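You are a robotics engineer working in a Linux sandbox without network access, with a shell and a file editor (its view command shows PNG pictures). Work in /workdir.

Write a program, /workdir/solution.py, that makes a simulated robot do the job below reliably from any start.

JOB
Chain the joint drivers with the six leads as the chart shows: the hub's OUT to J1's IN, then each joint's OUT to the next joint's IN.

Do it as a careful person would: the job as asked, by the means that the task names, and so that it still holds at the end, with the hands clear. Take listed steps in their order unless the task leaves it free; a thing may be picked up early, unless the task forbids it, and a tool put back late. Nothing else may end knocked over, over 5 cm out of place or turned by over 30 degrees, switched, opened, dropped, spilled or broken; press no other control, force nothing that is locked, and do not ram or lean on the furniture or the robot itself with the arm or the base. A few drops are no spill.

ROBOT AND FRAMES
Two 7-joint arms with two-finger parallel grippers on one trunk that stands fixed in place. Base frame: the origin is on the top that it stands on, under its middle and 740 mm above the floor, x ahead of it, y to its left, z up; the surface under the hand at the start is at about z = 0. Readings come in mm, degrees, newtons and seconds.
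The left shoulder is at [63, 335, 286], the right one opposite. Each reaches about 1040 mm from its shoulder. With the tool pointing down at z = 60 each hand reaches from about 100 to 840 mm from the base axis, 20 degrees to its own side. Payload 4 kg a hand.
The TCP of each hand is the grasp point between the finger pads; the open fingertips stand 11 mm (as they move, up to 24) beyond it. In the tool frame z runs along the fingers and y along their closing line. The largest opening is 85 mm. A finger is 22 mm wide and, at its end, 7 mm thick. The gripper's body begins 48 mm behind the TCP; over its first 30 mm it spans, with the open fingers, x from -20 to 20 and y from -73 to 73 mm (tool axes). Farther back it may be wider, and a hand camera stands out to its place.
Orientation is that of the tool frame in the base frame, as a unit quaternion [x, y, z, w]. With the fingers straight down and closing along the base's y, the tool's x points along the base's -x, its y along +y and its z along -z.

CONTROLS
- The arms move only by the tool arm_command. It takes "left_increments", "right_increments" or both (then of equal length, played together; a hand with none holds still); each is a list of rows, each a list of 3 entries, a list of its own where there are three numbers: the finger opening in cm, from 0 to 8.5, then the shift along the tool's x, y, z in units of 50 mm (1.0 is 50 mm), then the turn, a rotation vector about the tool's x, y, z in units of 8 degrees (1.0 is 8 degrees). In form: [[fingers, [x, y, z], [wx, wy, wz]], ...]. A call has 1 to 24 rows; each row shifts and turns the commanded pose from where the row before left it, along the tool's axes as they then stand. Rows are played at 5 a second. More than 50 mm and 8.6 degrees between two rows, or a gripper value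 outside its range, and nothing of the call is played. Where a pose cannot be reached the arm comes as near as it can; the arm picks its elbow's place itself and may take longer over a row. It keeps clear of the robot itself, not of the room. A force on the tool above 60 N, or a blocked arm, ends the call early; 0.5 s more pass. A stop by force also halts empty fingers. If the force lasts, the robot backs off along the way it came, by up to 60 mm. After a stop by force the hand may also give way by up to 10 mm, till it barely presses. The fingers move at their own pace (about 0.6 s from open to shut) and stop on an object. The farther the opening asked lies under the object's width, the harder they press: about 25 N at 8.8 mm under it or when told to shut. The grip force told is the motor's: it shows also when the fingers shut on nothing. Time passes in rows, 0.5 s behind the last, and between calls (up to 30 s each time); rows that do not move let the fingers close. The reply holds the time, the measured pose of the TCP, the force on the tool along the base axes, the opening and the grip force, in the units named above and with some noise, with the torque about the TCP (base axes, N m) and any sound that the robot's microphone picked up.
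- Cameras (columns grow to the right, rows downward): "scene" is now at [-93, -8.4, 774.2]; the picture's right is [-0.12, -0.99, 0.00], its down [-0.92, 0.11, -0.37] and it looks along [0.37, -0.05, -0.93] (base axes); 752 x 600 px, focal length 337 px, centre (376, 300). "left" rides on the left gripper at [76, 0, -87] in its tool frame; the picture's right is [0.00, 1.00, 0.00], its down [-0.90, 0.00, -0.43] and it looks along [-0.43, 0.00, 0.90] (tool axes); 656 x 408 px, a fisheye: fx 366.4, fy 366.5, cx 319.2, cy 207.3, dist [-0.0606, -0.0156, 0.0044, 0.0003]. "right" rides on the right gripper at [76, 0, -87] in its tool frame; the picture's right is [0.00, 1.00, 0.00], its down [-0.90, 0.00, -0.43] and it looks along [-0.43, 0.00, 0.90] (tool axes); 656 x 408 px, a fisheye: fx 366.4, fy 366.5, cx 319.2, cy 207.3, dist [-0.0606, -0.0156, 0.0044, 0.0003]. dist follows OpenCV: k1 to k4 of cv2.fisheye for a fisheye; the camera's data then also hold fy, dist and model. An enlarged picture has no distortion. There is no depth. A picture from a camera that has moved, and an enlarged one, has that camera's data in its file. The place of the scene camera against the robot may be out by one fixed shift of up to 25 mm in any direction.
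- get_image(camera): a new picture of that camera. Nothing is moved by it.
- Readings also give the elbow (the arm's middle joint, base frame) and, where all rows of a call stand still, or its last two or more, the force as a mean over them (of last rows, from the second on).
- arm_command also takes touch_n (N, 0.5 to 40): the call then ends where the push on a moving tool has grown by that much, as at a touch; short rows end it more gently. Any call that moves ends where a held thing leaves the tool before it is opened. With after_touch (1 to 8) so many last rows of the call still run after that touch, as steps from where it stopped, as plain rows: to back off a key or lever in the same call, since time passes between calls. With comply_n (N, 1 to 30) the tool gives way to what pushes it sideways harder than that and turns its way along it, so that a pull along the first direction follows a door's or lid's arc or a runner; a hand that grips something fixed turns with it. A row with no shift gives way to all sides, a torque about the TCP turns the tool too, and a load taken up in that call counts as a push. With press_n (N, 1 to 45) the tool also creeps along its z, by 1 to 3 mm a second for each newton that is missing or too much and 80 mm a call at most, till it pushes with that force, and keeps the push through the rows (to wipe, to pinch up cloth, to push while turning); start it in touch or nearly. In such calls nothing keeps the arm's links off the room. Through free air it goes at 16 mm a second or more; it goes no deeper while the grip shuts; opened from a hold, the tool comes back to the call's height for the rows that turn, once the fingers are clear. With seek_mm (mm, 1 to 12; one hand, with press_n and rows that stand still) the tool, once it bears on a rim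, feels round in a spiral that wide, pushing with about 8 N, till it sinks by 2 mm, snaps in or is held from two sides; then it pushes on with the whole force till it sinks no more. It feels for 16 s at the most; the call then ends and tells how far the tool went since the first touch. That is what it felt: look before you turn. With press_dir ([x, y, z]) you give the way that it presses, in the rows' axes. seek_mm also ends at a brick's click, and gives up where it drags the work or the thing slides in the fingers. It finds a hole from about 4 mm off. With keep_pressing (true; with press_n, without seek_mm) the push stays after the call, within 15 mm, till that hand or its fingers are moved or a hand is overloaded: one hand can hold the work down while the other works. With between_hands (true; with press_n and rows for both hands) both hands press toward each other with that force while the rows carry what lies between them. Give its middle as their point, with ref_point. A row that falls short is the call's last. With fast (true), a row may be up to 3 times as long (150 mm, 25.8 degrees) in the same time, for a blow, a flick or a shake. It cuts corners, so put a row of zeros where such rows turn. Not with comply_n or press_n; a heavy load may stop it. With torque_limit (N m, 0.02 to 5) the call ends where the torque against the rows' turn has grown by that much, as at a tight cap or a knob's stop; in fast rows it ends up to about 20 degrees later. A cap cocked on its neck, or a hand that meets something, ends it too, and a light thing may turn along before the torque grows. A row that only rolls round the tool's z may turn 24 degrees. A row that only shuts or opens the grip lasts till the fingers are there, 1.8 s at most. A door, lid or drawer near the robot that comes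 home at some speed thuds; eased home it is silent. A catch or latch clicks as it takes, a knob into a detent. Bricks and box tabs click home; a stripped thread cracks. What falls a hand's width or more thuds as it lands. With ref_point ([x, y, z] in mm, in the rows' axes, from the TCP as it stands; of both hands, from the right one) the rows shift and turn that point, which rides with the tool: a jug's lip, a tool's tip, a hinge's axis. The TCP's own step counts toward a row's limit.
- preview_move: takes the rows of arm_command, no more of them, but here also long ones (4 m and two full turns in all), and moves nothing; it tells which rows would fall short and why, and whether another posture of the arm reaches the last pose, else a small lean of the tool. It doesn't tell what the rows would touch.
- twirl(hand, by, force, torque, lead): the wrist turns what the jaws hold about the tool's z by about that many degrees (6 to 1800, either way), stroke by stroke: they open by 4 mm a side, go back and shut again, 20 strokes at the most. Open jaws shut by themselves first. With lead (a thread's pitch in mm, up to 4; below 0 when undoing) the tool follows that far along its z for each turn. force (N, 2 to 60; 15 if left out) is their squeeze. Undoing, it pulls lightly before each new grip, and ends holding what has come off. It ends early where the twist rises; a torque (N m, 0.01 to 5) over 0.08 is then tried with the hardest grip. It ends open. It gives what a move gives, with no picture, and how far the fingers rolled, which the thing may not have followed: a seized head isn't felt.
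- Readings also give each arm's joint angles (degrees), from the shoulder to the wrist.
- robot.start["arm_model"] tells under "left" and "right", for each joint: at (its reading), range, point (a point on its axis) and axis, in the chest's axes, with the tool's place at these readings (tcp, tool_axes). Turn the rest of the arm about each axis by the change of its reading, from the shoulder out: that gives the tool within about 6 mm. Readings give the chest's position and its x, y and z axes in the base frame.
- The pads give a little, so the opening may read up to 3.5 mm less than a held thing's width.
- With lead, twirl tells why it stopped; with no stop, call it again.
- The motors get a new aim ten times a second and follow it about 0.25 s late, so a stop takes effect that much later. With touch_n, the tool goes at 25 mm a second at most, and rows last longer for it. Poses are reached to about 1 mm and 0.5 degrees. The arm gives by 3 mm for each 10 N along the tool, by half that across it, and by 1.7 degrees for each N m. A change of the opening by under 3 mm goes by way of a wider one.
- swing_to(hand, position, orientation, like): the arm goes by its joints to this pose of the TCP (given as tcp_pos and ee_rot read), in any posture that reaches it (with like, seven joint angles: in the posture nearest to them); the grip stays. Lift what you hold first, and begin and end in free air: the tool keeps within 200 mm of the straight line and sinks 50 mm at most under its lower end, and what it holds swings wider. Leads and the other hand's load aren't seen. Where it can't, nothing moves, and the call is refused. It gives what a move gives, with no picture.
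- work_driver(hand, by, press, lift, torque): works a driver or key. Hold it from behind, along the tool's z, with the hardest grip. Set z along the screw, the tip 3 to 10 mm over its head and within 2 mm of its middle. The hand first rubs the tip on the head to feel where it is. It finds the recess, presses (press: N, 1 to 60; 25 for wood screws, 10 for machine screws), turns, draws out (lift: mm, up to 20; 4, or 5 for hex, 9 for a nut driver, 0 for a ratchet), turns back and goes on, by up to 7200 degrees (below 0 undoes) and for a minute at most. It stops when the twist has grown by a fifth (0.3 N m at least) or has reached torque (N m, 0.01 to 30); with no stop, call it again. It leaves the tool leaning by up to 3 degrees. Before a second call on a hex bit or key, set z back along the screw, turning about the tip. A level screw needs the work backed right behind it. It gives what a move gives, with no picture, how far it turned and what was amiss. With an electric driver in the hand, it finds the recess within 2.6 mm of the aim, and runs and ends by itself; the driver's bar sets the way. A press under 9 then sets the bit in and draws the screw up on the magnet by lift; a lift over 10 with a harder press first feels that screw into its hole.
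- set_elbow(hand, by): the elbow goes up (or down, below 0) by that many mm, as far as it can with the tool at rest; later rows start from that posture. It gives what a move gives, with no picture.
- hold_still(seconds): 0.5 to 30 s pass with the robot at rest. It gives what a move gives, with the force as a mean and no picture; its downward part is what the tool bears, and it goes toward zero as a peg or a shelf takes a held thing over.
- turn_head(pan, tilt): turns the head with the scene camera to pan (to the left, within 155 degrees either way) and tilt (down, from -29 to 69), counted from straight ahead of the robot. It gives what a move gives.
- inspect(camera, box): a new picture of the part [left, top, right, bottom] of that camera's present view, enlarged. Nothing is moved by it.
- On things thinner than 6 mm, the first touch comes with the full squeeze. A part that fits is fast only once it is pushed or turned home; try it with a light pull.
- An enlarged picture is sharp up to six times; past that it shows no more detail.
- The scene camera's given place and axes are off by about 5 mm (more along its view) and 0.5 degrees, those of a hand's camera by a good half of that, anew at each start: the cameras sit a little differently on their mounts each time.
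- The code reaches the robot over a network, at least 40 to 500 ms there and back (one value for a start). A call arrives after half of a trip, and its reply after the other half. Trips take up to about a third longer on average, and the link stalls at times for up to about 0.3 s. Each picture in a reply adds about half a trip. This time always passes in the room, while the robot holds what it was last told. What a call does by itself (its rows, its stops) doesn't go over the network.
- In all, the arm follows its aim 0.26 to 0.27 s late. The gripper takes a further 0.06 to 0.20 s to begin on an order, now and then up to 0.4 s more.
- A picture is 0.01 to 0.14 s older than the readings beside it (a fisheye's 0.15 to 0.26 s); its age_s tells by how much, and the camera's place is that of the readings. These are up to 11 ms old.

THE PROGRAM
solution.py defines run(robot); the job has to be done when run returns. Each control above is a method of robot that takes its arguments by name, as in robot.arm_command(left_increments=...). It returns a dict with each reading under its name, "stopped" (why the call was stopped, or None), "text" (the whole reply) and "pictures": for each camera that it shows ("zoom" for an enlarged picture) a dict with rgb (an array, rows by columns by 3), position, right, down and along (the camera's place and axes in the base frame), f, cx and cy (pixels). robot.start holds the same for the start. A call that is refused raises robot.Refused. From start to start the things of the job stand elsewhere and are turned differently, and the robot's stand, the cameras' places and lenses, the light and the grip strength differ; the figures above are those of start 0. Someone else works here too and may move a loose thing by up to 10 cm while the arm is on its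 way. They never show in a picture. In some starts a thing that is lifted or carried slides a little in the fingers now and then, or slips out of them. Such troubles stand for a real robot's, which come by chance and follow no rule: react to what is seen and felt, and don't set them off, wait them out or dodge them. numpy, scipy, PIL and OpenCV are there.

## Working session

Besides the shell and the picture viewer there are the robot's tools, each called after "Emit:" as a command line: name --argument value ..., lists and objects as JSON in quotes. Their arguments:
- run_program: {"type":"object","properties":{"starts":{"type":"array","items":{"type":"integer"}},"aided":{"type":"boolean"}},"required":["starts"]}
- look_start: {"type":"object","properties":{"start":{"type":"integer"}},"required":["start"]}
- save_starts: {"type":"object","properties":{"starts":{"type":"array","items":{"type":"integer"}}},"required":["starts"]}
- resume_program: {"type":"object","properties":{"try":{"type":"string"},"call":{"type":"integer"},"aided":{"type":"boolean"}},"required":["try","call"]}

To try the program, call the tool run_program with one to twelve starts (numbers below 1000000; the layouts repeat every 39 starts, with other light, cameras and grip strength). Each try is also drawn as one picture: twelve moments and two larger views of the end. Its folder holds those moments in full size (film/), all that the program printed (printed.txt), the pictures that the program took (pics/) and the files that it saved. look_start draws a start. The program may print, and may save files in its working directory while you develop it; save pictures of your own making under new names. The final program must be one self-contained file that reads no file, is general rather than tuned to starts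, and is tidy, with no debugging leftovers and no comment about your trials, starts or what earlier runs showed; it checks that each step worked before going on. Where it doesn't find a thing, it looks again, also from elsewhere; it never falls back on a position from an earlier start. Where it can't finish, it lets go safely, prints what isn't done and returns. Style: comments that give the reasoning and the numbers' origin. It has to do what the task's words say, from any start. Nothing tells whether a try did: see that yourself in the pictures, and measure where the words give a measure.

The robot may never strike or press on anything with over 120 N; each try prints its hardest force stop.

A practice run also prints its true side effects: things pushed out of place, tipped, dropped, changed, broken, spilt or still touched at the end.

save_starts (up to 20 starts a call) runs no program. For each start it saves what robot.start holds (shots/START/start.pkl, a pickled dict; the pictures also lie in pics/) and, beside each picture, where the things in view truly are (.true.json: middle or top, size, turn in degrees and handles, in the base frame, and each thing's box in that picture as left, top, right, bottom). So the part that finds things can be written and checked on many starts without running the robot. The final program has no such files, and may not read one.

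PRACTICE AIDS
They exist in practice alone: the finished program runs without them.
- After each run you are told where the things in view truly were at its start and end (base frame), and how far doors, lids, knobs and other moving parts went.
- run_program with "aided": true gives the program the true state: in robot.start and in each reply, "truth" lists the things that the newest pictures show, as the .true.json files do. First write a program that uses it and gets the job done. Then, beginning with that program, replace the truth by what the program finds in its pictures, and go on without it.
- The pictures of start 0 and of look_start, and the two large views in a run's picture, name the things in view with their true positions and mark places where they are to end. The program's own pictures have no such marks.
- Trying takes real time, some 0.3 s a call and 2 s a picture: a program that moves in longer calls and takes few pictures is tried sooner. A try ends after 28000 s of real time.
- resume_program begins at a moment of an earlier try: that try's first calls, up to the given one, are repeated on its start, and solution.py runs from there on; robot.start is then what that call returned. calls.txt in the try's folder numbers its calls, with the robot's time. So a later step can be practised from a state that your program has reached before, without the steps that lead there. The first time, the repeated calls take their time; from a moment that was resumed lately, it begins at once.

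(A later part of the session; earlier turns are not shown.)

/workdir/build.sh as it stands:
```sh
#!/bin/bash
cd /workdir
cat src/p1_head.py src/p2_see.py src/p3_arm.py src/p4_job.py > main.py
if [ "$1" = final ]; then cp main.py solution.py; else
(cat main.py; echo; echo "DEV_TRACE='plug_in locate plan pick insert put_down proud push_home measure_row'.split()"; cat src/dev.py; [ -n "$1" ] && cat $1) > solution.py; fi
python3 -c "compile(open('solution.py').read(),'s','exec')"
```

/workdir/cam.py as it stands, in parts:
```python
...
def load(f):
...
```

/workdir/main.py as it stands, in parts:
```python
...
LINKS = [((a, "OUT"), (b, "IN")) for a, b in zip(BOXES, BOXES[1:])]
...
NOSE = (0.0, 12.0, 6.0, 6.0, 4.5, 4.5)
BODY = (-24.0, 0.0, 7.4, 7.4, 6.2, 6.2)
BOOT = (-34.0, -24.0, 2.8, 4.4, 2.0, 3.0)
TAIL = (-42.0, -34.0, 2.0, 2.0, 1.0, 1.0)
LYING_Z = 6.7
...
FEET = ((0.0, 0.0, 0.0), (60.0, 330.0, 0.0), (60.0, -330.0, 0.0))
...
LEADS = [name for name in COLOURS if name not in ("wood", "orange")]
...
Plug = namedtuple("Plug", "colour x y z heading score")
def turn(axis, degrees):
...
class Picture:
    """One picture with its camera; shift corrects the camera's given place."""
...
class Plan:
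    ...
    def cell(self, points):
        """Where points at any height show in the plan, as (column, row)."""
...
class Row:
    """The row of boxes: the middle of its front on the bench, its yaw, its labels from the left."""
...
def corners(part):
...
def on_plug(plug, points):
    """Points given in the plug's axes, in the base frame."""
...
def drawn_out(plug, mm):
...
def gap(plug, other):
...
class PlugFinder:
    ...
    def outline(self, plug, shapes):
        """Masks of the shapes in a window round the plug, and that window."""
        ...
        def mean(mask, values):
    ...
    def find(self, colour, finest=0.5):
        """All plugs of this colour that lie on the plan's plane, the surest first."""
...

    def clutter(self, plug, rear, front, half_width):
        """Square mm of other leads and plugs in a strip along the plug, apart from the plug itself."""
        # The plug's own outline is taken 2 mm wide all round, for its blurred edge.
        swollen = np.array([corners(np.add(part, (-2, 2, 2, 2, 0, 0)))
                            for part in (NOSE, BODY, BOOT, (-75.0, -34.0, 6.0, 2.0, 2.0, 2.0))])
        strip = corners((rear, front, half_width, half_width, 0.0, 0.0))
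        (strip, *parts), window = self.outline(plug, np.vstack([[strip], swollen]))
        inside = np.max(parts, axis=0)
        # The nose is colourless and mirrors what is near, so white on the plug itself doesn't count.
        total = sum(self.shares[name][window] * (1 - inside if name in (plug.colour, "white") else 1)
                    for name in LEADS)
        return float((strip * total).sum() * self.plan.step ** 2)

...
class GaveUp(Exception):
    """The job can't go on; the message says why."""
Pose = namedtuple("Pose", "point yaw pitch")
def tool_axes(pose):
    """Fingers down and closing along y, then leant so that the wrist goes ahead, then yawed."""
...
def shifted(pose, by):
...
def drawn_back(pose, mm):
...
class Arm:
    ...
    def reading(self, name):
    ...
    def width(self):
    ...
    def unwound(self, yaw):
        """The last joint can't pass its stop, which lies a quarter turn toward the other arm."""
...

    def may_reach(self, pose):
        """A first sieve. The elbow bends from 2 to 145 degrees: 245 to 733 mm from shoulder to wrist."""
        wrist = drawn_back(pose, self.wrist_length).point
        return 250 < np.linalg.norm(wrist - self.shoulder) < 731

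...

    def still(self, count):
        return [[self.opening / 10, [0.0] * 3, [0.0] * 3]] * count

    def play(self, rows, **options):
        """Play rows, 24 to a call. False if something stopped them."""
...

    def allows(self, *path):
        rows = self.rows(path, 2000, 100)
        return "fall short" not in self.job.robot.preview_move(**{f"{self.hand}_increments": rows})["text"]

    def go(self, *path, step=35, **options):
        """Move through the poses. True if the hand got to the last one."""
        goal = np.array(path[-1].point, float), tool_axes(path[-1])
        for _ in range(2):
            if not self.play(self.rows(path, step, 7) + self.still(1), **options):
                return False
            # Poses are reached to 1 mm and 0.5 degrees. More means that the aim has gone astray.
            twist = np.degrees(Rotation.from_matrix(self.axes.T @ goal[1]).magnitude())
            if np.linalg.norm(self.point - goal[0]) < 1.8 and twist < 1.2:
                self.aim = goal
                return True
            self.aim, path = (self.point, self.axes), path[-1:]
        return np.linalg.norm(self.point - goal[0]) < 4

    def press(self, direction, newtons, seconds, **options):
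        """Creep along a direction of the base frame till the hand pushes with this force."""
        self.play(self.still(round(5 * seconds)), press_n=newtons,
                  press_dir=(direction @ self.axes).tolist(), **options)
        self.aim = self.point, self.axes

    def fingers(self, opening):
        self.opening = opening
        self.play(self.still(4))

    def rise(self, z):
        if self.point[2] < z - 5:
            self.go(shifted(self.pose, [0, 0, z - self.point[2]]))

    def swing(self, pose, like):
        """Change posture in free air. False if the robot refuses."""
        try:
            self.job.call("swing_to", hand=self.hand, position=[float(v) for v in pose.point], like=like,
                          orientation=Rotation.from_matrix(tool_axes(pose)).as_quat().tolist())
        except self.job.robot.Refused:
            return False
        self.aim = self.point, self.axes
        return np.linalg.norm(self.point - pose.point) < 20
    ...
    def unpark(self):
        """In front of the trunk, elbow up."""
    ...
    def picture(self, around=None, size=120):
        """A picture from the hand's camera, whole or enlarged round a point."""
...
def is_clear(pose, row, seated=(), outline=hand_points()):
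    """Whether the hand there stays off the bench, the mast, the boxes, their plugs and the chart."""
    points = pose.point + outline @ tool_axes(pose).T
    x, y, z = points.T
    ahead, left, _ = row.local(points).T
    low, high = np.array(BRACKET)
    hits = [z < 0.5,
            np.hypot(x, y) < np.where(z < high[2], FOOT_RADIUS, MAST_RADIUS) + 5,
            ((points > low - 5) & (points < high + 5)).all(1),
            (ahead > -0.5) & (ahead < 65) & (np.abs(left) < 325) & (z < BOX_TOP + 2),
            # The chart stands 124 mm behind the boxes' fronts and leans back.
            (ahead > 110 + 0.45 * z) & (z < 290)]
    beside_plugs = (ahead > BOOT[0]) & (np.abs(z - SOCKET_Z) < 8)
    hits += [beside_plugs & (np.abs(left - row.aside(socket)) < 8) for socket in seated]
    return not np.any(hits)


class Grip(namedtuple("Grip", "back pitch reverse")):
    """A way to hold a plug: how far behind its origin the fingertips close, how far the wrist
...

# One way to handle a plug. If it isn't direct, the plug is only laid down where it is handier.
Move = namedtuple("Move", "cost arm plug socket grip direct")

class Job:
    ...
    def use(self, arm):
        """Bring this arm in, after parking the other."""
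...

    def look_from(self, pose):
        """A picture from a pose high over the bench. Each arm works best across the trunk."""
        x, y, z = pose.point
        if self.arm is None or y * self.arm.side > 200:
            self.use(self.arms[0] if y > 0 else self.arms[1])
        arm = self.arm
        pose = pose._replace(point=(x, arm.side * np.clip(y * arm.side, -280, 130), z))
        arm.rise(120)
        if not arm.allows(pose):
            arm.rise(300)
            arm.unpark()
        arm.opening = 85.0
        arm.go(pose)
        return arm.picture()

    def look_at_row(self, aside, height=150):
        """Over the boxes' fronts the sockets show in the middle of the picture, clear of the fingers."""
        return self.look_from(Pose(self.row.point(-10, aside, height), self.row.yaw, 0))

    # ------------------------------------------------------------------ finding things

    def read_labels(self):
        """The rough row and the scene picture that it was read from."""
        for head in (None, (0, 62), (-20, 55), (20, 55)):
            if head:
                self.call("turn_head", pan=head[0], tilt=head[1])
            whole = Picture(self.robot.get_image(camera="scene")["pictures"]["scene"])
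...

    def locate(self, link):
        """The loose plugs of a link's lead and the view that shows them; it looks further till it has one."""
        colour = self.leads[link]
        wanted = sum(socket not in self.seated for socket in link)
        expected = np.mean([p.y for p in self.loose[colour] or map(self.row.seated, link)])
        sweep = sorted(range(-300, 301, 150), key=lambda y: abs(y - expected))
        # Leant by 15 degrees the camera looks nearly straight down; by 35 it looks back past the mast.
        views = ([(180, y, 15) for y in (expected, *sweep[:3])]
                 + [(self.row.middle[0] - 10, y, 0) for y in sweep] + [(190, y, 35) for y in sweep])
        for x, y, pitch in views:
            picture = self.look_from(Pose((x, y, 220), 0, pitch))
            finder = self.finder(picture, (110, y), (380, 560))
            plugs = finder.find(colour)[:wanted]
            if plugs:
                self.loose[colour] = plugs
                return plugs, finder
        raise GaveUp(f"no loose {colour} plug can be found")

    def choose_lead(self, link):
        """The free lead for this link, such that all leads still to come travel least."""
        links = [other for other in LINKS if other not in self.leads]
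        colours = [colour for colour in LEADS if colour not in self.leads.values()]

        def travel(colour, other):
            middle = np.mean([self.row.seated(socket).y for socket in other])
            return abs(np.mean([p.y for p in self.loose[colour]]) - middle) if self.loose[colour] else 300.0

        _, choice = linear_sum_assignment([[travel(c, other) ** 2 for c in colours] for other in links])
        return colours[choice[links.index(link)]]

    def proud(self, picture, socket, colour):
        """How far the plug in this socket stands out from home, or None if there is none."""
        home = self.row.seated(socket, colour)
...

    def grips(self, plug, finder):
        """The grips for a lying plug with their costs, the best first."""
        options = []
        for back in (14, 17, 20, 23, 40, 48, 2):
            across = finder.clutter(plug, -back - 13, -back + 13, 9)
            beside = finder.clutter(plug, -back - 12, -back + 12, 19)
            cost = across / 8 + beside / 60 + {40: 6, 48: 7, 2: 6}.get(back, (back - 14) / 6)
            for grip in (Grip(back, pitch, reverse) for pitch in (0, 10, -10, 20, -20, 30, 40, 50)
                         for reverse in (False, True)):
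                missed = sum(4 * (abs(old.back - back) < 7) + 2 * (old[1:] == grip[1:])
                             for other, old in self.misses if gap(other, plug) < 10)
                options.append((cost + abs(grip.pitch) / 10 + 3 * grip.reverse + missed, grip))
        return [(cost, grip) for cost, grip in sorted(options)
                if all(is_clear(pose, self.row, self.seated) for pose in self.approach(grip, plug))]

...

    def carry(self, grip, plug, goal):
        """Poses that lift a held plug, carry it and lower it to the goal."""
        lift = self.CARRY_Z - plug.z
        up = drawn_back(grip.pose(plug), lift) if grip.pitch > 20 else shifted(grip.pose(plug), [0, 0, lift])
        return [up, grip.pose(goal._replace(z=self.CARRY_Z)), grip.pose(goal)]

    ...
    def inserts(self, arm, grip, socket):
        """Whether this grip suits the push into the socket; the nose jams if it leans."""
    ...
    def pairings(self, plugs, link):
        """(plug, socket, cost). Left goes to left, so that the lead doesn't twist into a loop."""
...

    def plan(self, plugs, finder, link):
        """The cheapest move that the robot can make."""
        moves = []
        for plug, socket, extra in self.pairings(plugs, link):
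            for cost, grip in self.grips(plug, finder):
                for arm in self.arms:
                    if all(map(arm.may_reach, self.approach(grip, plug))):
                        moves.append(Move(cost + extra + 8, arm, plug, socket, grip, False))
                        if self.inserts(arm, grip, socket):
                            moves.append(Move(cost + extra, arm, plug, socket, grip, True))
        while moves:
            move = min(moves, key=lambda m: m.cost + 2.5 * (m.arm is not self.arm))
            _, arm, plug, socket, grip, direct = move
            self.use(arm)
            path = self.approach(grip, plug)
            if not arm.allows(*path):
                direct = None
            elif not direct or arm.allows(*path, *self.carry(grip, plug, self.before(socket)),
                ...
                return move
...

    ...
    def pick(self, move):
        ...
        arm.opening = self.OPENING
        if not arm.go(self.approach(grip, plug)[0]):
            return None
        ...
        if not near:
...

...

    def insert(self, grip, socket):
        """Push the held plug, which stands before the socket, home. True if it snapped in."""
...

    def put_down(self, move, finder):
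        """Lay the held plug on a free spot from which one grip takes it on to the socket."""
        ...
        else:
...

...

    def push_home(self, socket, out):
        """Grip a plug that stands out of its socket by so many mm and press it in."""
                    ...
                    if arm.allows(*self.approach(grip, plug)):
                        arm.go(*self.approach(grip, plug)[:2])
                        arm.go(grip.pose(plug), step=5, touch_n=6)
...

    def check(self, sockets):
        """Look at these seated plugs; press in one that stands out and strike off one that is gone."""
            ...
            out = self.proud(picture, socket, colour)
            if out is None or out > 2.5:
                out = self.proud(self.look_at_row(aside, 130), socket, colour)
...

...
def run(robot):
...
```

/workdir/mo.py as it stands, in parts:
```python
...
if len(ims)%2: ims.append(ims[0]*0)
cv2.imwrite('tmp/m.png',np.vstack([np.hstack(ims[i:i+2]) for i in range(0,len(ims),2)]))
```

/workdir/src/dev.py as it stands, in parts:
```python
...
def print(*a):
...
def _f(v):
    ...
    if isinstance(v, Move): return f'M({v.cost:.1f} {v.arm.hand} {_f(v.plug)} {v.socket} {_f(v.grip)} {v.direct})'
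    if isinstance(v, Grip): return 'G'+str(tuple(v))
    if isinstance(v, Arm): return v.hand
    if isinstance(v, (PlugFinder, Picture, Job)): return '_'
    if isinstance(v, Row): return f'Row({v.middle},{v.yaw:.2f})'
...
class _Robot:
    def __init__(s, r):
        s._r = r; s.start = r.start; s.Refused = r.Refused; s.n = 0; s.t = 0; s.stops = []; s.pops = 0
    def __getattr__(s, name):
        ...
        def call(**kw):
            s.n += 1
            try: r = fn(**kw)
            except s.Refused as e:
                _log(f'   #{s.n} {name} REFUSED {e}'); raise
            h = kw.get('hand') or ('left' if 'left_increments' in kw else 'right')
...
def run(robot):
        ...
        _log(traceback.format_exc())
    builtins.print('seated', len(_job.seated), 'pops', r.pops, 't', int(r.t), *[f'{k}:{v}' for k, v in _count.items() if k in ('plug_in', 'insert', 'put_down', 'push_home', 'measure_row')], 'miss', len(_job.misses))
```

View /workdir/runs/013_start0/parked.png

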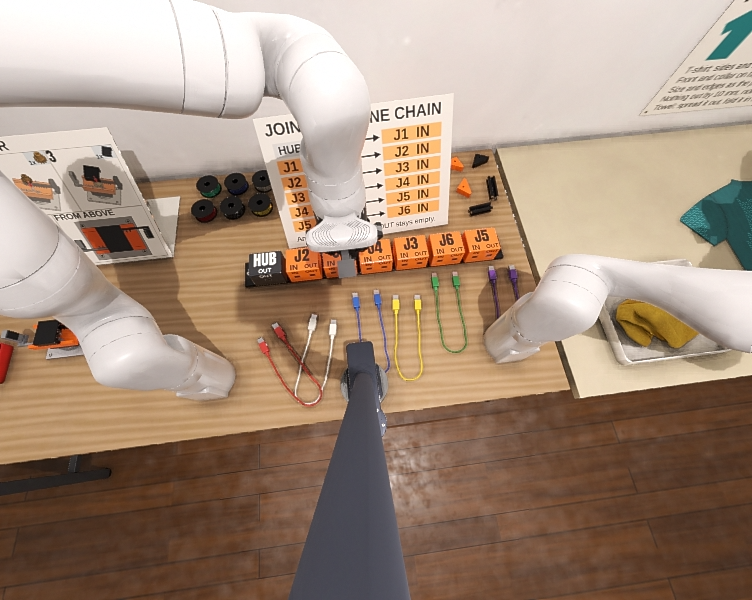

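```bash
cd /workdir && python3 - <<'EOF'
p='src/p2_see.py'; s=open(p).read()
start=s.index('    def clutter(self, plug')
s=s[:start]+'''    def follow(self, plug):
        """Follow the cable from a plug's boot. Returns its course, 5 mm to a step, and where it shows."""
        own = self.shares[plug.colour]
        # Where another lead lies over it, it most likely runs on beneath that one.
        either = own + 0.3 * sum(self.shares[name] for name in LEADS if name != plug.colour)
        course, shows, heading = [on_plug(plug, [-30.0, 0.0, 2.0 - LYING_Z])], [False], plug.heading
        bends = np.arange(-40, 41, 4)
        while len(course) < 26:
            ways = -np.array([turn("z", heading + bend)[:, 0] for bend in bends])
            cells = self.plan.cell(course[-1] + np.arange(3, 14)[:, None, None] * ways).astype(np.float32)
            values = cv2.remap(either, cells[..., 0], cells[..., 1], cv2.INTER_LINEAR).mean(0)
            best = (cv2.blur(values, (1, 5)).ravel() - np.abs(bends) / 400).argmax()
            if values[best] < 0.15:
                break
            heading += bends[best]
            course.append(course[-1] + 5 * ways[best])
            shows.append(values[best] > 0.55)
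        return np.array(course), shows


class Clutter:
    """What lies round one plug, apart from that plug and its own stretch of cable.

    The cable of a lead that is plugged in hangs up to 42 mm over the bench. Caught between the
    fingers it hooks on the pads and tears its plug out, so it counts for much more than a loose one.
    """

    def __init__(self, finder, plug, spans):
        self.finder, self.plug, plan = finder, plug, finder.plan
        self.course, self.shows = finder.follow(plug)
        # The plug's outline is taken 2 mm wide all round, for its blurred edge.
        swollen = np.array([corners(np.add(part, (-2, 2, 2, 2, 0, 0))) for part in (NOSE, BODY, BOOT)])
        parts, window = finder.outline(plug, swollen)
        foreign = np.ones(plan.seen.shape, np.float32)
        foreign[window] = 1 - np.max(parts, axis=0)
        cv2.polylines(foreign, [plan.cell(self.course).round().astype(np.int32)], False, 0, round(9 / plan.step))
        self.loose, self.hanging = np.zeros_like(foreign), np.zeros_like(foreign)
        for name in LEADS:
            # The nose and the highlights are colourless, so white on the plug itself doesn't count.
            share = finder.shares[name] * (foreign if name in (plug.colour, "white") else 1)
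            low, high = spans.get(name, (0, 0))
            hangs = (plan.points[..., 1] > low) & (plan.points[..., 1] < high)
            self.hanging += share * hangs
            self.loose += share * ~hangs
        # Fringes of other colours are thinner than a cable's 4 mm; a plug is thicker than two cables.
        fringe, thick = (np.ones((round(mm / plan.step),) * 2) for mm in (2, 9))
        self.plugs = cv2.morphologyEx(self.loose + self.hanging, cv2.MORPH_OPEN, thick)
        self.loose, self.hanging = (cv2.morphologyEx(layer, cv2.MORPH_OPEN, fringe)
                                    for layer in (self.loose, self.hanging))

    def holds(self):
        """(handle, back) for each place to grip: the body, the nose, and the cable every 10 mm.

        On the cable, the handle is where the plug would lie if the cable ran straight on from there.
        """
        holds = [(self.plug, back) for back in (14, 17, 20, 23, 3)]
        for i in range(3, len(self.course) - 2, 2):
            if all(self.shows[i - 1:i + 1]):
                dx, dy, _ = self.course[i - 2] - self.course[i + 2]
                handle = Plug(self.plug.colour, *self.course[i, :2], LYING_Z, np.degrees(np.arctan2(dy, dx)), 0.0)
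                holds.append((drawn_out(handle, -30 - 5 * i), 30 + 5 * i))
        return holds

    def area(self, layer, points):
        """Square mm of a layer that show within the outline of these points."""
        (mask,), window = self.finder.outline(Plug(None, 0.0, 0.0, 0.0, 0.0, 0.0), np.array([points]))
        return float((mask * layer[window]).sum()) * self.finder.plan.step ** 2

    def in_the_way(self, handle, back, pitch=0, goal=None):
        """The cost of what fingers meet that grip this far back and then slide to the goal."""
        def space(half_width, top):
            lean = np.tan(np.radians(pitch))
            box = [(x - back + lean * z, y, z - LYING_Z)
                   for x in (-13, 13) for y in (-half_width, half_width) for z in (4, top)]
            return np.vstack([on_plug(place_, box) for place_ in (handle, goal or handle)])

        # On the body the tips pass over loose cables beside it; on the cable they would pinch them.
        return (min(self.area(self.hanging, space(16, 42)), 80) / 2.5
                + self.area(self.loose, space(7 if back < 25 else 15, 12)) / 8
                + self.area(self.plugs, space(20, 12)) / 10)

    def covers(self, plug, back):
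        """Square mm of other leads that lie over the plug ahead of fingers that grip this far back."""
        box = [(x, y, z) for x in (max(11 - back, BOOT[0]), 12) for y in (-6, 6) for z in (0, 30)]
        flat = np.multiply(box, (1, 1, 0.2))
        return self.area(self.hanging, on_plug(plug, box)) + self.area(self.loose, on_plug(plug, flat))

    def crowding(self, spot):
        """The cost of picking the plug up again from this spot."""
        unseen = self.area(~self.finder.plan.seen, on_plug(spot, corners((-34, 12, 12, 12, 0, 0))))
        near = self.area(self.loose + self.hanging, on_plug(spot, corners((-40, 14, 26, 26, 0, 0))))
        return self.in_the_way(spot, 17) + self.covers(spot, 17) / 10 + near / 100 + unseen / 200


'''
open(p,'w').write(s)

p='src/p3_arm.py'; s=open(p).read()
a=s.index('    def may_reach'); b=s.index('    def still')
s=s[:a]+'''    def may_reach(self, pose, margin=0.0):
        """A first sieve, by what the robot's previews allow.

        The elbow's range leaves 250 to 731 mm from shoulder to wrist. The camera has to stay
        80 mm from the axis of the other arm's foot, and the gripper 105 mm.
        """
        wrist, gripper, camera = pose.point + np.array(
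            [(0, 0, -self.wrist_length), (0, 0, -100), (76, 0, -87)]) @ tool_axes(pose).T
        foot = np.array([FEET[1][0], -self.side * FEET[1][1]])
        return (250 + margin < np.linalg.norm(wrist - self.shoulder) < 731 - margin
                and np.linalg.norm(camera[:2] - foot) > 80 + margin
                and np.linalg.norm(gripper[:2] - foot) > 105 + margin)

    def steps(self, path, step, swing):
        """Poses along straight lines from the aim through the path, at most so many mm and degrees apart."""
        for start, goal in zip([self.pose, *path], path):
            a, b = (np.array([*p.point, self.unwound(p.yaw), p.pitch]) for p in (start, goal))
            count = int(max(np.linalg.norm(b[:3] - a[:3]) / step, np.linalg.norm(b[3:] - a[3:]) / swing)) + 1
            for between in np.linspace(a, b, count + 1)[1:]:
                yield Pose(between[:3], *between[3:])

    def rows(self, path, step, swing):
        rows, (point, axes) = [], self.aim
        for pose in self.steps(path, step, swing):
            twist = Rotation.from_matrix(axes.T @ tool_axes(pose)).as_rotvec(degrees=True)
            rows.append([self.opening / 10, ((pose.point - point) @ axes / 50).tolist(), (twist / 8).tolist()])
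            point, axes = pose.point, tool_axes(pose)
        return rows

'''+s[b:]
a=s.index('    def allows'); b=s.index('    def fingers')
s=s[:a]+'''    def allows(self, *path):
        """Whether the path is clear of the room, which the robot doesn't know, and within its reach."""
        if not all(is_clear(pose, self.job.row) for pose in self.steps(path, 25, 20)):
            return False
        rows = self.rows(path, 2000, 100)
        return "fall short" not in self.job.robot.preview_move(**{f"{self.hand}_increments": rows})["text"]

    def route(self, *path):
        """The poses to pass on the way to a path, or None if there is no way.

        Close to the mast or the other arm the hand has no room to turn, so it may have to go by the middle.
        """
        middle = (240, self.side * np.clip(self.side * path[0].point[1], -170, 60), 170)
        for way in ([], [self.pose._replace(point=middle), path[0]._replace(point=middle)]):
            if self.allows(*way, *path):
                return way
        return None

    def go(self, *path, step=35, **options):
        """Move through the poses. True if the hand got to the last one."""
        point, axes = np.array(path[-1].point, float), tool_axes(path[-1])

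        def arrived():
            # Poses are reached to 1 mm and 0.5 degrees.
            twist = np.degrees(Rotation.from_matrix(self.axes.T @ axes).magnitude())
            return np.linalg.norm(self.point - point) < 1.8 and twist < 1.2

        for _ in range(2):
            if not self.play(self.rows(path, step, 7) + self.still(1), **options):
                return False
            if arrived() or self.play(self.still(1)) and arrived():
                self.aim = point, axes
                return True
            # The hand isn't just late: the aim has gone astray.
            self.aim, path = (self.point, self.axes), path[-1:]
        return np.linalg.norm(self.point - point) < 4

    def press(self, direction, newtons, seconds, **options):
        """Creep along a direction of the base frame till the hand pushes with this force, then ease off."""
        way = (direction @ self.axes).tolist()
        self.play(self.still(round(5 * seconds)), press_n=newtons, press_dir=way, **options)
        # The arm is springy: at 22 N its aim lies 15 mm beyond the hand, and would stay there.
        self.play(self.still(6), press_n=1.5, press_dir=way)
        self.aim = self.point, self.axes

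'''+s[b:]
s=s.replace('''        if self.point[2] < z - 5:
            self.go(shifted(self.pose, [0, 0, z - self.point[2]]))''','''        if self.point[2] < z - 5:
            pose = self.pose
            # Far out the arm can't rise straight up, so it comes in toward the middle as it does.
            y = pose.point[1] if z < 200 else self.side * np.clip(self.side * pose.point[1], -170, 60)
            x = pose.point[0] if z < 200 else 240
            self.go(pose._replace(point=(x, y, z)))''') if False else s
s=s.replace("beside_plugs = (ahead > BOOT[0]) &","beside_plugs = (ahead > TAIL[0]) &")
open(p,'w').write(s)

p='src/p4_job.py'; s=open(p).read()
s=s.replace('''# One way to handle a plug. If it isn't direct, the plug is only laid down where it is handier.
Move = namedtuple("Move", "cost arm plug socket grip direct")''','''# One way to handle a plug. If it isn't direct, the plug is only brought to where it is handier.
Move = namedtuple("Move", "cost arm plug handle socket grip direct")''')
a=s.index('    def look_from'); b=s.index('    def look_at_row')
s=s[:a]+'''    def look_from(self, pose):
        """A picture from this pose over the bench, or from as near to it as the hand gets."""
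        # Each arm works best across the trunk.
        if self.arm is None or pose.point[1] * self.arm.side > 200:
            self.use(self.arms[0] if pose.point[1] > 0 else self.arms[1])
        arm, middle = self.arm, np.array([240, -100 * self.arm.side, pose.point[2] + 20])
        arm.rise(110)
        arm.opening = 85.0
        for share in np.linspace(0, 1, 9):
            view = shifted(pose, share * (middle - pose.point))
            way = arm.route(view) if arm.may_reach(view, 12) else None
            if way is not None:
                break
        else:
            arm.rise(300)
            arm.unpark()
            way = []
        arm.go(*way, view)
        return arm.picture()

    def look_down(self, x, y, height, pitch=15):
        """A picture with the camera over this point. Leant by 15 degrees it looks nearly straight down."""
        pose = Pose(np.array([max(x, 90), y, height]), 0, pitch)
        return self.look_from(shifted(pose, tool_axes(pose) @ [-76, 0, 87]))

'''+s[b:]
a=s.index('    def locate'); b=s.index('    def choose_lead')
s=s[:a]+'''    def locate(self, link):
        """The loose plugs of a link's lead and the view that shows them; it looks further till it has them."""
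        colour, face = self.leads[link], self.row.middle[0]
        wanted = sum(socket not in self.seated for socket in link)
        expected = np.mean([p.y for p in self.loose[colour] or map(self.row.seated, link)])
        sweep = sorted(range(-300, 301, 150), key=lambda y: abs(y - expected))
        # Upright, the camera sees to the foot of the boxes; leant by 35 degrees it looks back past the mast.
        views = ([(face - 105, expected, 15), (face - 80, expected - 60, 0), (150, expected + 60, 35)]
                 + [(x, y, pitch) for x, pitch in ((face - 105, 15), (150, 35), (face - 80, 0)) for y in sweep])
        best = [], None
        for count, (x, y, pitch) in enumerate(views):
            finder = self.finder(self.look_down(x, y, 320, pitch), (110, y), (380, 600))
            best = max(best, (finder.find(colour)[:wanted], finder), key=lambda found: len(found[0]))
            if len(best[0]) == wanted or best[0] and count >= 2:
                self.loose[colour] = best[0]
                return best
        raise GaveUp(f"no loose {colour} plug can be found")

    def look_closely(self, plug):
        """The plug seen from straight above, where hanging cables show in their true places, or None."""
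        x, y, _ = on_plug(plug, [-25, 0, 0])
        finder = self.finder(self.look_down(x, y, 240), (x - 20, y), (240, 300), 0.7)
        near = [p for p in finder.find(plug.colour, 0.25) if gap(p, plug) < 20]
        return self.clutter(finder, min(near, key=lambda p: gap(p, plug))) if near else None

    def clutter(self, finder, plug):
        # A lead that is plugged in keeps within 70 mm of its two sockets, left and right.
        spans = {colour: np.sort([self.row.seated(socket).y for socket in link]) + (-70, 70)
                 for link, colour in self.leads.items() if any(socket in self.seated for socket in link)}
        return Clutter(finder, plug, spans)

'''+s[b:]
a=s.index('    def grips'); b=s.index('    def carry')
s=s[:a]+'''    def grips(self, clutter):
        """(cost, handle, grip) for the ways to grip a lying plug."""
        plug, options = clutter.plug, []
        for handle, back in clutter.holds():
            tips = on_plug(handle, [-back, 0, 0])
            # A poor fit means that the plug lies askew or on its twin; then the cable is the safer hold.
            base = 4 + back / 20 if back > 25 else (4 if back < 8 else (back - 14) / 6) + 12 * (plug.score < 0.6)
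            for pitch in (0, 10, -10, 20, -20, 30, 40, 50):
                cost = base + abs(pitch) / 10 + clutter.in_the_way(handle, back, pitch)
                for grip in (Grip(back, pitch, False), Grip(back, pitch, True)):
                    missed = sum(5 * (np.linalg.norm(on_plug(m.handle, [-m.grip.back, 0, 0]) - tips) < 8)
                                 + 2 * (m.grip[1:] == grip[1:]) for m in self.misses if gap(m.plug, plug) < 10)
                    options.append((cost + 3 * grip.reverse + missed, handle, grip))
        return options

    def approach(self, grip, handle):
        """Poses from above the hanging cables down to the grasp."""
        return [drawn_back(grip.pose(handle), mm) for mm in (60, 30, 0)]

    def gets_at(self, arm, grip, handle, margin=0.0):
        return all(arm.may_reach(pose, margin) and is_clear(pose, self.row, self.seated)
                   for pose in self.approach(grip, handle))

'''+s[b:]
a=s.index('    def plan('); b=s.index('    def insert(')
s=s[:a]+'''    def plan(self, choices):
        """The cheapest move that the robot can make, and the way to it, given (clutter, socket, cost)."""
        moves = []
        for clutter, socket, extra in choices:
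            for cost, handle, grip in self.grips(clutter):
                for arm in self.arms:
                    moves.append(Move(cost + extra + 8, arm, clutter.plug, handle, socket, grip, False))
                    if grip.on_body:
                        moves.append(Move(cost + extra, arm, clutter.plug, handle, socket, grip, True))
        while moves:
            move = min(moves, key=lambda m: m.cost + 2.5 * (m.arm is not self.arm))
            moves.remove(move)
            _, arm, plug, handle, socket, grip, direct = move
            if not self.gets_at(arm, grip, handle) or direct and not self.inserts(arm, grip, socket):
                continue
            self.use(arm)
            path = self.approach(grip, handle)
            if direct:
                path += self.carry(grip, plug, self.before(socket)) + [grip.pose(self.row.seated(socket))]
            way = arm.route(*path)
            if way is not None:
                return move, way
            # Grips that differ only by a few mm along the plug stand or fall together.
            moves = [m for m in moves if (m.arm, m.handle, m.grip[1:], m.direct) != (arm, handle, grip[1:], direct)]
        raise GaveUp(f"no hand gets at the {choices[0][0].plug.colour} plug")

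    def handiness(self, spot, socket, clutter):
        """The cost of taking a plug from this spot to the socket."""
        grips = (Grip(back, pitch, reverse) for reverse in (False, True) for pitch in (0, 10, 20) for back in (14, 23))
        # The margin allows for the plug springing back a little when it is let go.
        costs = (grip.pitch / 10 + 3 * grip.reverse for grip in grips for arm in self.arms
                 if self.gets_at(arm, grip, spot, 8) and self.inserts(arm, grip, socket))
        return next(costs, 20) + clutter.crowding(spot)

    # ------------------------------------------------------------------ handling a plug

    def pick(self, move, way):
        """Grip the plug or its cable. True if the fingers stop at its width."""
        arm, grip = move.arm, move.grip
        above, _, grasp = self.approach(grip, move.handle)
        arm.opening = self.OPENING
        if not arm.go(*way, above):
            return False
        if not arm.go(grasp, step=5, touch_n=6) and arm.point[2] > grasp.point[2] + 3:
            return False
        arm.fingers(0.0)
        return 13.9 < arm.width < 16.5 if grip.back < 25 else 1.0 < arm.width < 6.5

    def slide_out(self, move, clutter):
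        """Slide the held plug over the bench, out from under other leads. Returns the move from there on."""
        _, arm, plug, handle, socket, grip, _ = move
        options = []
        for angle in range(-100, 101, 25):
            for length in (20, 35, 50, 70):
                dx, dy, _ = -length * turn("z", handle.heading + angle)[:, 0]
                spot, goal = (p._replace(x=p.x + dx, y=p.y + dy) for p in (plug, handle))
                if self.gets_at(arm, grip, goal):
                    # Pulled sideways by a long stretch of cable, the plug lags behind.
                    cost = clutter.in_the_way(handle, grip.back, grip.pitch, goal) + abs(angle) * grip.back / 2000
                    cost += clutter.covers(spot, grip.back) / 5 if move.direct else self.handiness(spot, socket, clutter)
                    options.append((cost + length / 30, spot, goal._replace(z=LYING_Z + 2)))
        for _, spot, goal in sorted(options)[:6]:
            if arm.allows(grip.pose(goal)):
                arm.go(grip.pose(goal), step=5, touch_n=7)
                return move._replace(plug=spot, handle=goal)
        return move

    def let_go(self):
        """Open just wide enough to clear the plug and draw back, feeling for a cable on a finger."""
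        arm = self.arm
        arm.fingers(self.OPENING)
        goal = drawn_back(arm.pose, 60)
        for _ in range(3):
            if arm.go(goal, step=5, touch_n=5):
                return
            # Giving way to its pull slackens the cable, so that it drops off the opened fingers.
            pull = arm.reading("contact_force") * (1, 1, 0)
            give = 12 * pull / max(np.linalg.norm(pull), 1.0)
            arm.opening = 45.0
            arm.go(shifted(arm.pose, give), step=4, touch_n=7)
            goal = shifted(goal, give)
        arm.go(goal, step=5)

'''+s[b:]
a=s.index('    def put_down'); b=s.index('    def push_home')
s=s[:a]+'''    def put_down(self, move, clutter):
        """Lay the held plug on a free spot from which one grip takes it on to the socket."""
        _, arm, plug, handle, socket, grip, _ = move
        anchors = [self.row.seated(s) for s, colour in self.seated.items() if colour == plug.colour]
        spots = [Plug(plug.colour, *self.row.point(ahead, left, LYING_Z), self.row.yaw, 0.0)
                 for ahead in range(-35, -136, -20) for left in range(-320, 321, 16)]
        # The cable between the boots is about 300 mm long.
        options = [(self.handiness(spot, socket, clutter) + gap(spot, plug) / 60, spot) for spot in spots
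                   if all(gap(spot, other) < 220 for other in (plug, *anchors)) and self.gets_at(arm, grip, spot)]
        for _, spot in sorted(options)[:25]:
            path = self.carry(grip, handle, spot._replace(z=LYING_Z + 20))
            if arm.allows(*path):
                arm.go(*path, step=20)
                break
        else:
            spot = handle
        arm.go(grip.pose(spot._replace(z=LYING_Z + 1)), step=4, touch_n=5)
        self.loose[plug.colour] = [spot]

    def plug_in(self, link):
        """One attempt to get one more end of this link's lead into its socket."""
        plugs, survey = self.locate(link)
        planned, _ = self.plan([(self.clutter(survey, plug), socket, cost)
                                for plug, socket, cost in self.pairings(plugs, link)])
        clutter = self.look_closely(planned.plug)
        if clutter is None:
            if not any(gap(miss.plug, planned.plug) < 5 for miss in self.misses):
                self.misses.append(planned)
                return
            # It hasn't been moved, as two surveys agree; the close view just doesn't show it.
            clutter = self.clutter(survey, planned.plug)
        move, way = self.plan([(clutter, planned.socket, 0.0)])
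        if not self.pick(move, way):
            self.misses.append(move)
            self.let_go()
            return
        # A cable that lies over the plug would ride along, and a plug on a long stretch of cable would dangle.
        if clutter.covers(move.plug, move.grip.back) > 15 or move.grip.back > 50:
            move = self.slide_out(move, clutter)
            self.loose[move.plug.colour] = [move.plug]
            if not move.grip.on_body:
                self.let_go()
                return
        seated = move.direct and self.take_to_socket(move)
        if not seated and move.arm.width > 1.0:
            here = self.before(move.socket)._replace(colour=move.plug.colour)
            self.put_down(move._replace(plug=here, handle=here) if move.direct else move,
                          self.clutter(survey, planned.plug))
        self.let_go()
        if seated:
            self.seated[move.socket] = move.plug.colour
            # The lead's other plug has been dragged along by part of the way.
            dragged = (self.before(move.socket).y - move.plug.y) / 3
            self.loose[move.plug.colour] = [p._replace(y=p.y + dragged) for p in plugs if p is not planned.plug]
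            self.check([move.socket])

    def take_to_socket(self, move):
        """Carry the held plug to its socket and push it home. True if it snapped in."""
        arm, grip, before = move.arm, move.grip, self.before(move.socket)
        *across, _ = self.carry(grip, move.handle, before)
        return (arm.go(*across, step=20) and arm.go(grip.pose(before), step=5, touch_n=7)
                and arm.width > 10 and self.insert(grip, move.socket))

'''+s[b:]
s=s.replace("out > 2.5","out > 3")
s=s.replace("""                        arm.go(*self.approach(grip, plug)[:2])""","""                        arm.go(self.approach(grip, plug)[0])""")
open(p,'w').write(s)

p='src/dev.py'; s=open(p).read()
s=s.replace("(PlugFinder, Picture, Job)","(PlugFinder, Picture, Job)").replace("""    if isinstance(v, Grip): return""","""    if isinstance(v, Clutter): return 'C:' + _f(v.plug)
    if isinstance(v, Grip): return""",1)
s=s.replace("""            s.n += 1
""","""            s.n += 1
            if s.t > DEV_LIMIT and not s.cut:
                s.cut = True; raise GaveUp('dev time limit')
""").replace("s.pops = 0","s.pops = 0; s.cut = False")
s=s.replace("('plug_in', 'insert', 'put_down', 'push_home', 'measure_row')","('plug_in', 'insert', 'put_down', 'slide_out', 'push_home')")
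open(p,'w').write(s)
p='build.sh'; s=open(p).read()
s=s.replace("put_down proud push_home measure_row'.split()\"","put_down proud push_home measure_row slide_out look_closely'.split(); DEV_LIMIT=${LIMIT:-850}\"")
open(p,'w').write(s)
EOF
./build.sh; cat > tmp/t_clut.py <<'EOF'
import sys; sys.path.insert(0,'/workdir')
import json,time,numpy as np,cv2,pickle
import main as M
from main import *
def pic(f,err):
    d=json.load(open(f[:-4]+'.json')); d['rgb']=cv2.imread(f)[:,:,::-1].copy()
    return Picture(d)
class R:
    start=pickle.load(open('/workdir/shots/0/start.pkl','rb'))
LAB=['HUB','J2','J1','J4','J3','J6','J5']
def show(f,colour,leads,nseat,row,zoom=2):
    job=Job(R); job.row=row; job.arm=job.arms[0]
    job.arm.finger_outlines=lambda:[]
    socks=[s for l in LINKS for s in l]
    job.leads=dict(zip(LINKS,leads)); job.seated={s:leads[socks.index(s)//2] for s in nseat}
    p=pic(f,0); fd=job.finder(p,(170,p.eye[1]),(240,300),0.7)
    out=[]
    for plug in fd.find(colour)[:2]:
        t=time.time(); c=job.clutter(fd,plug); g=sorted(job.grips(c),key=lambda o:o[0]); 
        print(colour,np.round(plug[1:],2),f'{time.time()-t:.2f}s','cover',round(c.covers(plug,17)),' '.join(f'{b}:{c.in_the_way(h,b):.0f}' for h,b in c.holds()))
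        im=fd.plan.rgb.astype(np.uint8).copy()
        lay=np.stack([c.hanging,c.loose,c.plugs],-1).clip(0,1)*255
        lay=lay.astype(np.uint8).copy()
        for q,sh in zip(fd.plan.cell(c.course),c.shows): cv2.circle(im,tuple(q.round().astype(int)),1,(255,0,255) if sh else (0,0,0),-1)
        cv2.polylines(im,[cv2.convexHull(fd.plan.cell(on_plug(plug,corners(BODY))).round().astype(np.int32))],True,(0,255,255),1)
        out.append(np.hstack([im,lay]))
    return out
if __name__=='__main__':
    S=[s for l in LINKS for s in l]; L=['red','white','blue','yellow','green','purple']; row=Row((267,-60),0,LAB)
    import subprocess
    def f(run,n): return subprocess.run(['python3','mo.py',run,str(n)],capture_output=True,text=True).stdout.split()[1]
    o=show(f('012_start25',166),'yellow',L,S[:6],row)+show(f('012_start25',203),'yellow',L,S[:6]+[S[7]],row)+show(f('012_start1',226),'yellow',L,S[:6],row)+show(f('012_start36',214),'blue',L,S[:4]+[S[5]],row)+show(f('012_start1',165),'blue',L,S[:4]+[S[5]],row)
    o=o[:6]
    while len(o)<6: o.append(o[0]*0)
    cv2.imwrite('tmp/m.png',np.vstack([np.hstack(o[i:i+2]) for i in (0,2,4)])[:,:,::-1])
EOF
python3 tmp/t_clut.py
```

```text
yellow [ 236.2  -132.4     6.7     0.      0.84] 0.20s cover 35 14:32 17:32 20:32 23:32 3:32 45:7 55:1 65:2 75:3 85:4 95:5 105:6 115:7 125:6 135:9 145:13
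yellow [236.9  -78.9    6.7    0.     0.83] 0.19s cover 0 14:0 17:0 20:0 23:0 3:0 45:16 55:34 75:36 85:36 95:25 105:6 115:10 125:11 135:14 145:16
yellow [ 237.64 -133.97    6.7   -14.      0.88] 0.21s cover 4 14:32 17:32 20:32 23:32 3:32 45:35 55:35 65:21 75:4 85:4 95:4 105:5 115:6 125:5 135:6 145:21
yellow [ 210.6  -128.68    6.7   -18.5     0.56] 0.23s cover 43 14:33 17:33 20:34 23:35 3:33 45:19 55:2 65:2 75:2 85:3 95:4 105:5 115:10 125:15 135:23 145:27
blue [194.82  30.7    6.7   47.5    0.85] 0.19s cover 15 14:32 17:33 20:33 23:33 3:32 45:11 55:11 65:13 75:16 85:19 95:22 105:22 115:26 125:20 135:19 145:30
blue [211.49  45.12   6.7   35.5    0.84] 0.20s cover 172 14:32 17:32 20:32 23:32 3:32 45:32 55:32 65:32 75:32 85:20 95:15 105:28
```

View /workdir/tmp/m.png

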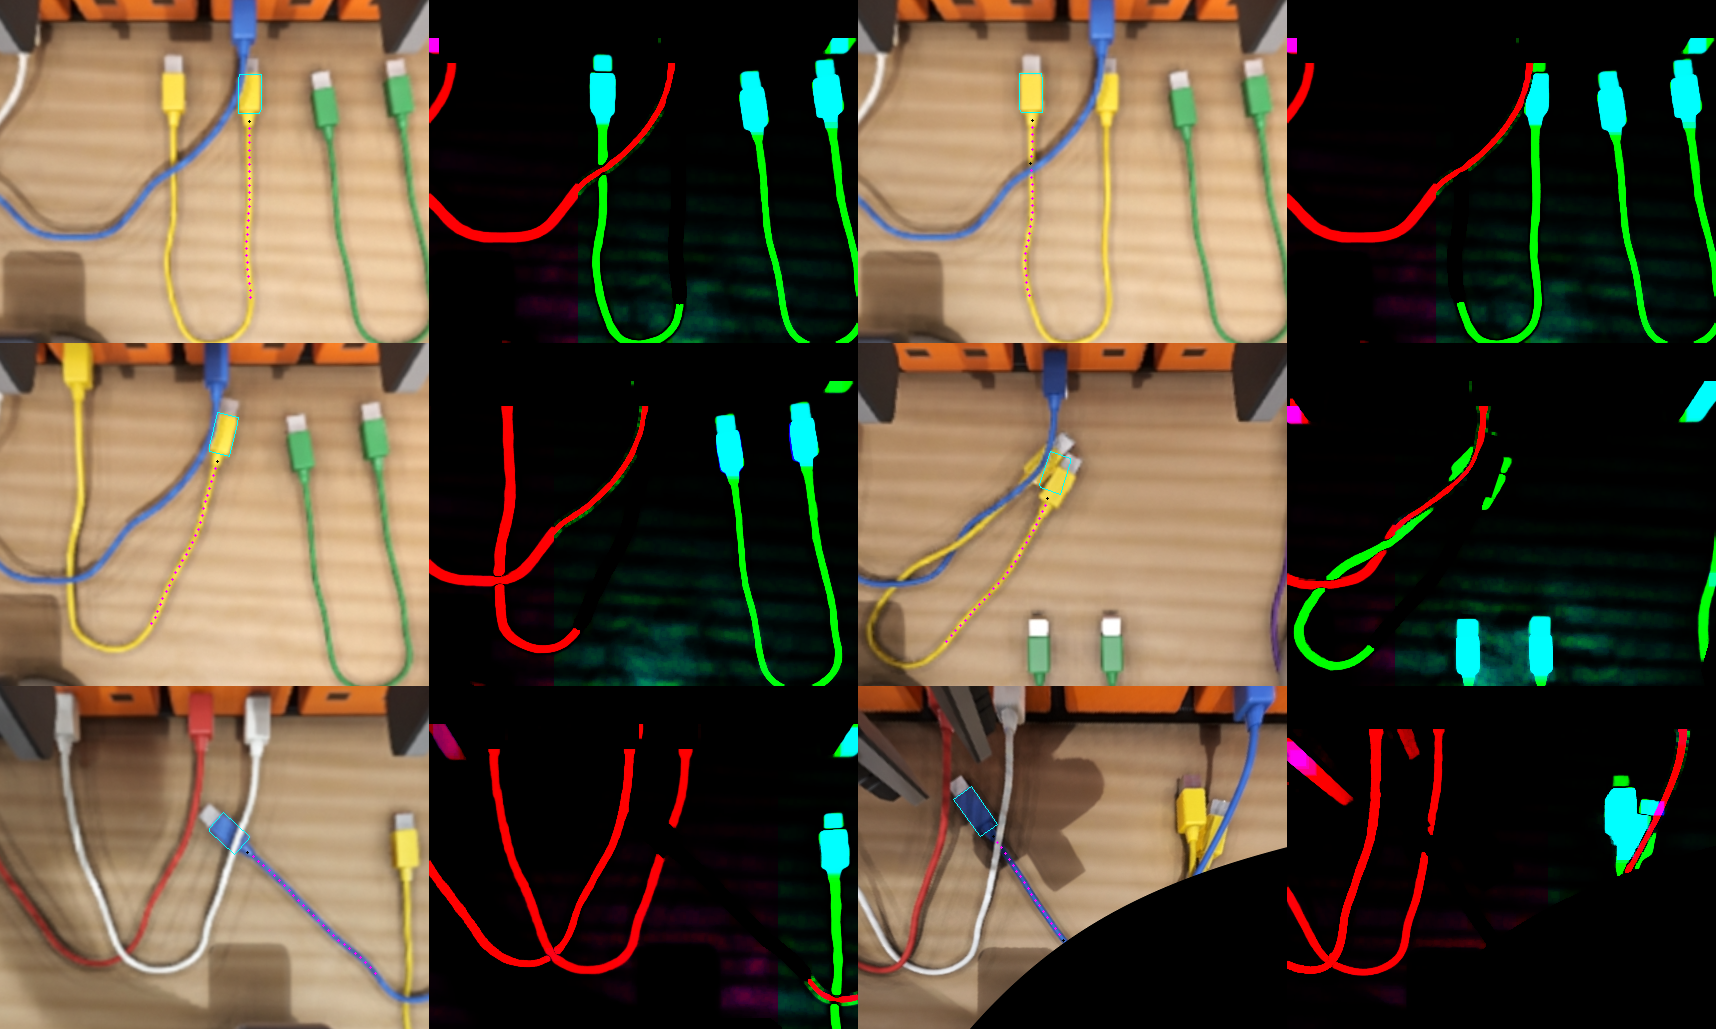

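```bash
cd /workdir && python3 - <<'EOF'
p='src/p2_see.py'; s=open(p).read()
a=s.index("        # The plug's outline is taken 2 mm wide"); b=s.index('    def holds')
s=s[:a]+'''        # The plug's outline is taken 2 mm wide all round, for its blurred edge.
        swollen = np.array([corners(np.add(part, (-2, 2, 2, 2, 0, 0))) for part in (NOSE, BODY, BOOT)])
        parts, window = finder.outline(plug, swollen)
        nose, itself = np.zeros((2, *plan.seen.shape), np.uint8)
        nose[window], itself[window] = parts[0] > 0.5, np.max(parts, axis=0) > 0.5
        cv2.polylines(itself, [plan.cell(self.course).round().astype(np.int32)], False, 1, round(9 / plan.step))

        def wider_than(mm, layer):
            return cv2.morphologyEx(layer.astype(np.uint8), cv2.MORPH_OPEN, np.ones((round(mm / plan.step),) * 2)) > 0

        self.loose, self.hanging = np.zeros((2, *plan.seen.shape), bool)
        for name in LEADS:
            # The nose is as colourless as the white lead.
            shows = (finder.shares[name] > 0.6) & ((itself if name == plug.colour else nose * (name == "white")) == 0)
            # A colour fringe is thinner than a cable's 4 mm, a patch of glare wider than a plug's 15.
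            shows = wider_than(2, shows) & ~wider_than(30, shows)
            low, high = spans.get(name, (0, 0))
            hangs = (plan.points[..., 1] > low) & (plan.points[..., 1] < high)
            self.hanging |= shows & hangs
            self.loose |= shows & ~hangs
        self.plugs = wider_than(9, self.loose | self.hanging)

'''+s[b:]
s=s.replace('''        box = [(x, y, z) for x in (max(11 - back, BOOT[0]), 12) for y in (-6, 6) for z in (0, 30)]
        flat = np.multiply(box, (1, 1, 0.2))''','''        box = [(x, y, z) for x in (max(11 - back, BOOT[0]), 12) for y in (-10, 10) for z in (0, 30)]
        flat = np.multiply(box, (1, 0.6, 0.2))''')
s=s.replace("self.area(self.loose + self.hanging,","self.area(self.loose | self.hanging,")
open(p,'w').write(s)
EOF
./build.sh; python3 tmp/t_clut.py
```

```text
yellow [ 236.2  -132.4     6.7     0.      0.84] 0.19s cover 73 14:32 17:32 20:32 23:32 3:32 45:6 55:0 65:0 75:0 85:0 95:0 105:0 115:0 125:0 135:0 145:0
yellow [236.9  -78.9    6.7    0.     0.83] 0.19s cover 0 14:0 17:0 20:0 23:0 3:0 45:14 55:32 75:32 85:32 95:14 105:0 115:0 125:0 135:0 145:0
yellow [ 237.64 -133.97    6.7   -14.      0.88] 0.19s cover 46 14:32 17:32 20:32 23:32 3:32 45:32 55:32 65:18 75:1 85:0 95:0 105:0 115:0 125:0 135:0 145:14
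yellow [ 210.6  -128.68    6.7   -18.5     0.56] 0.24s cover 115 14:34 17:34 20:33 23:34 3:34 45:18 55:1 65:0 75:0 85:0 95:0 105:0 115:0 125:0 135:0 145:1
blue [194.82  30.7    6.7   47.5    0.85] 0.23s cover 40 14:32 17:32 20:32 23:32 3:32 45:8 55:3 65:2 75:2 85:8 95:8 105:15 115:10 125:10 135:14 145:22
blue [211.49  45.12   6.7   35.5    0.84] 0.20s cover 270 14:32 17:32 20:32 23:32 3:32 45:32 55:32 65:32 75:32 85:10 95:0 105:0
```

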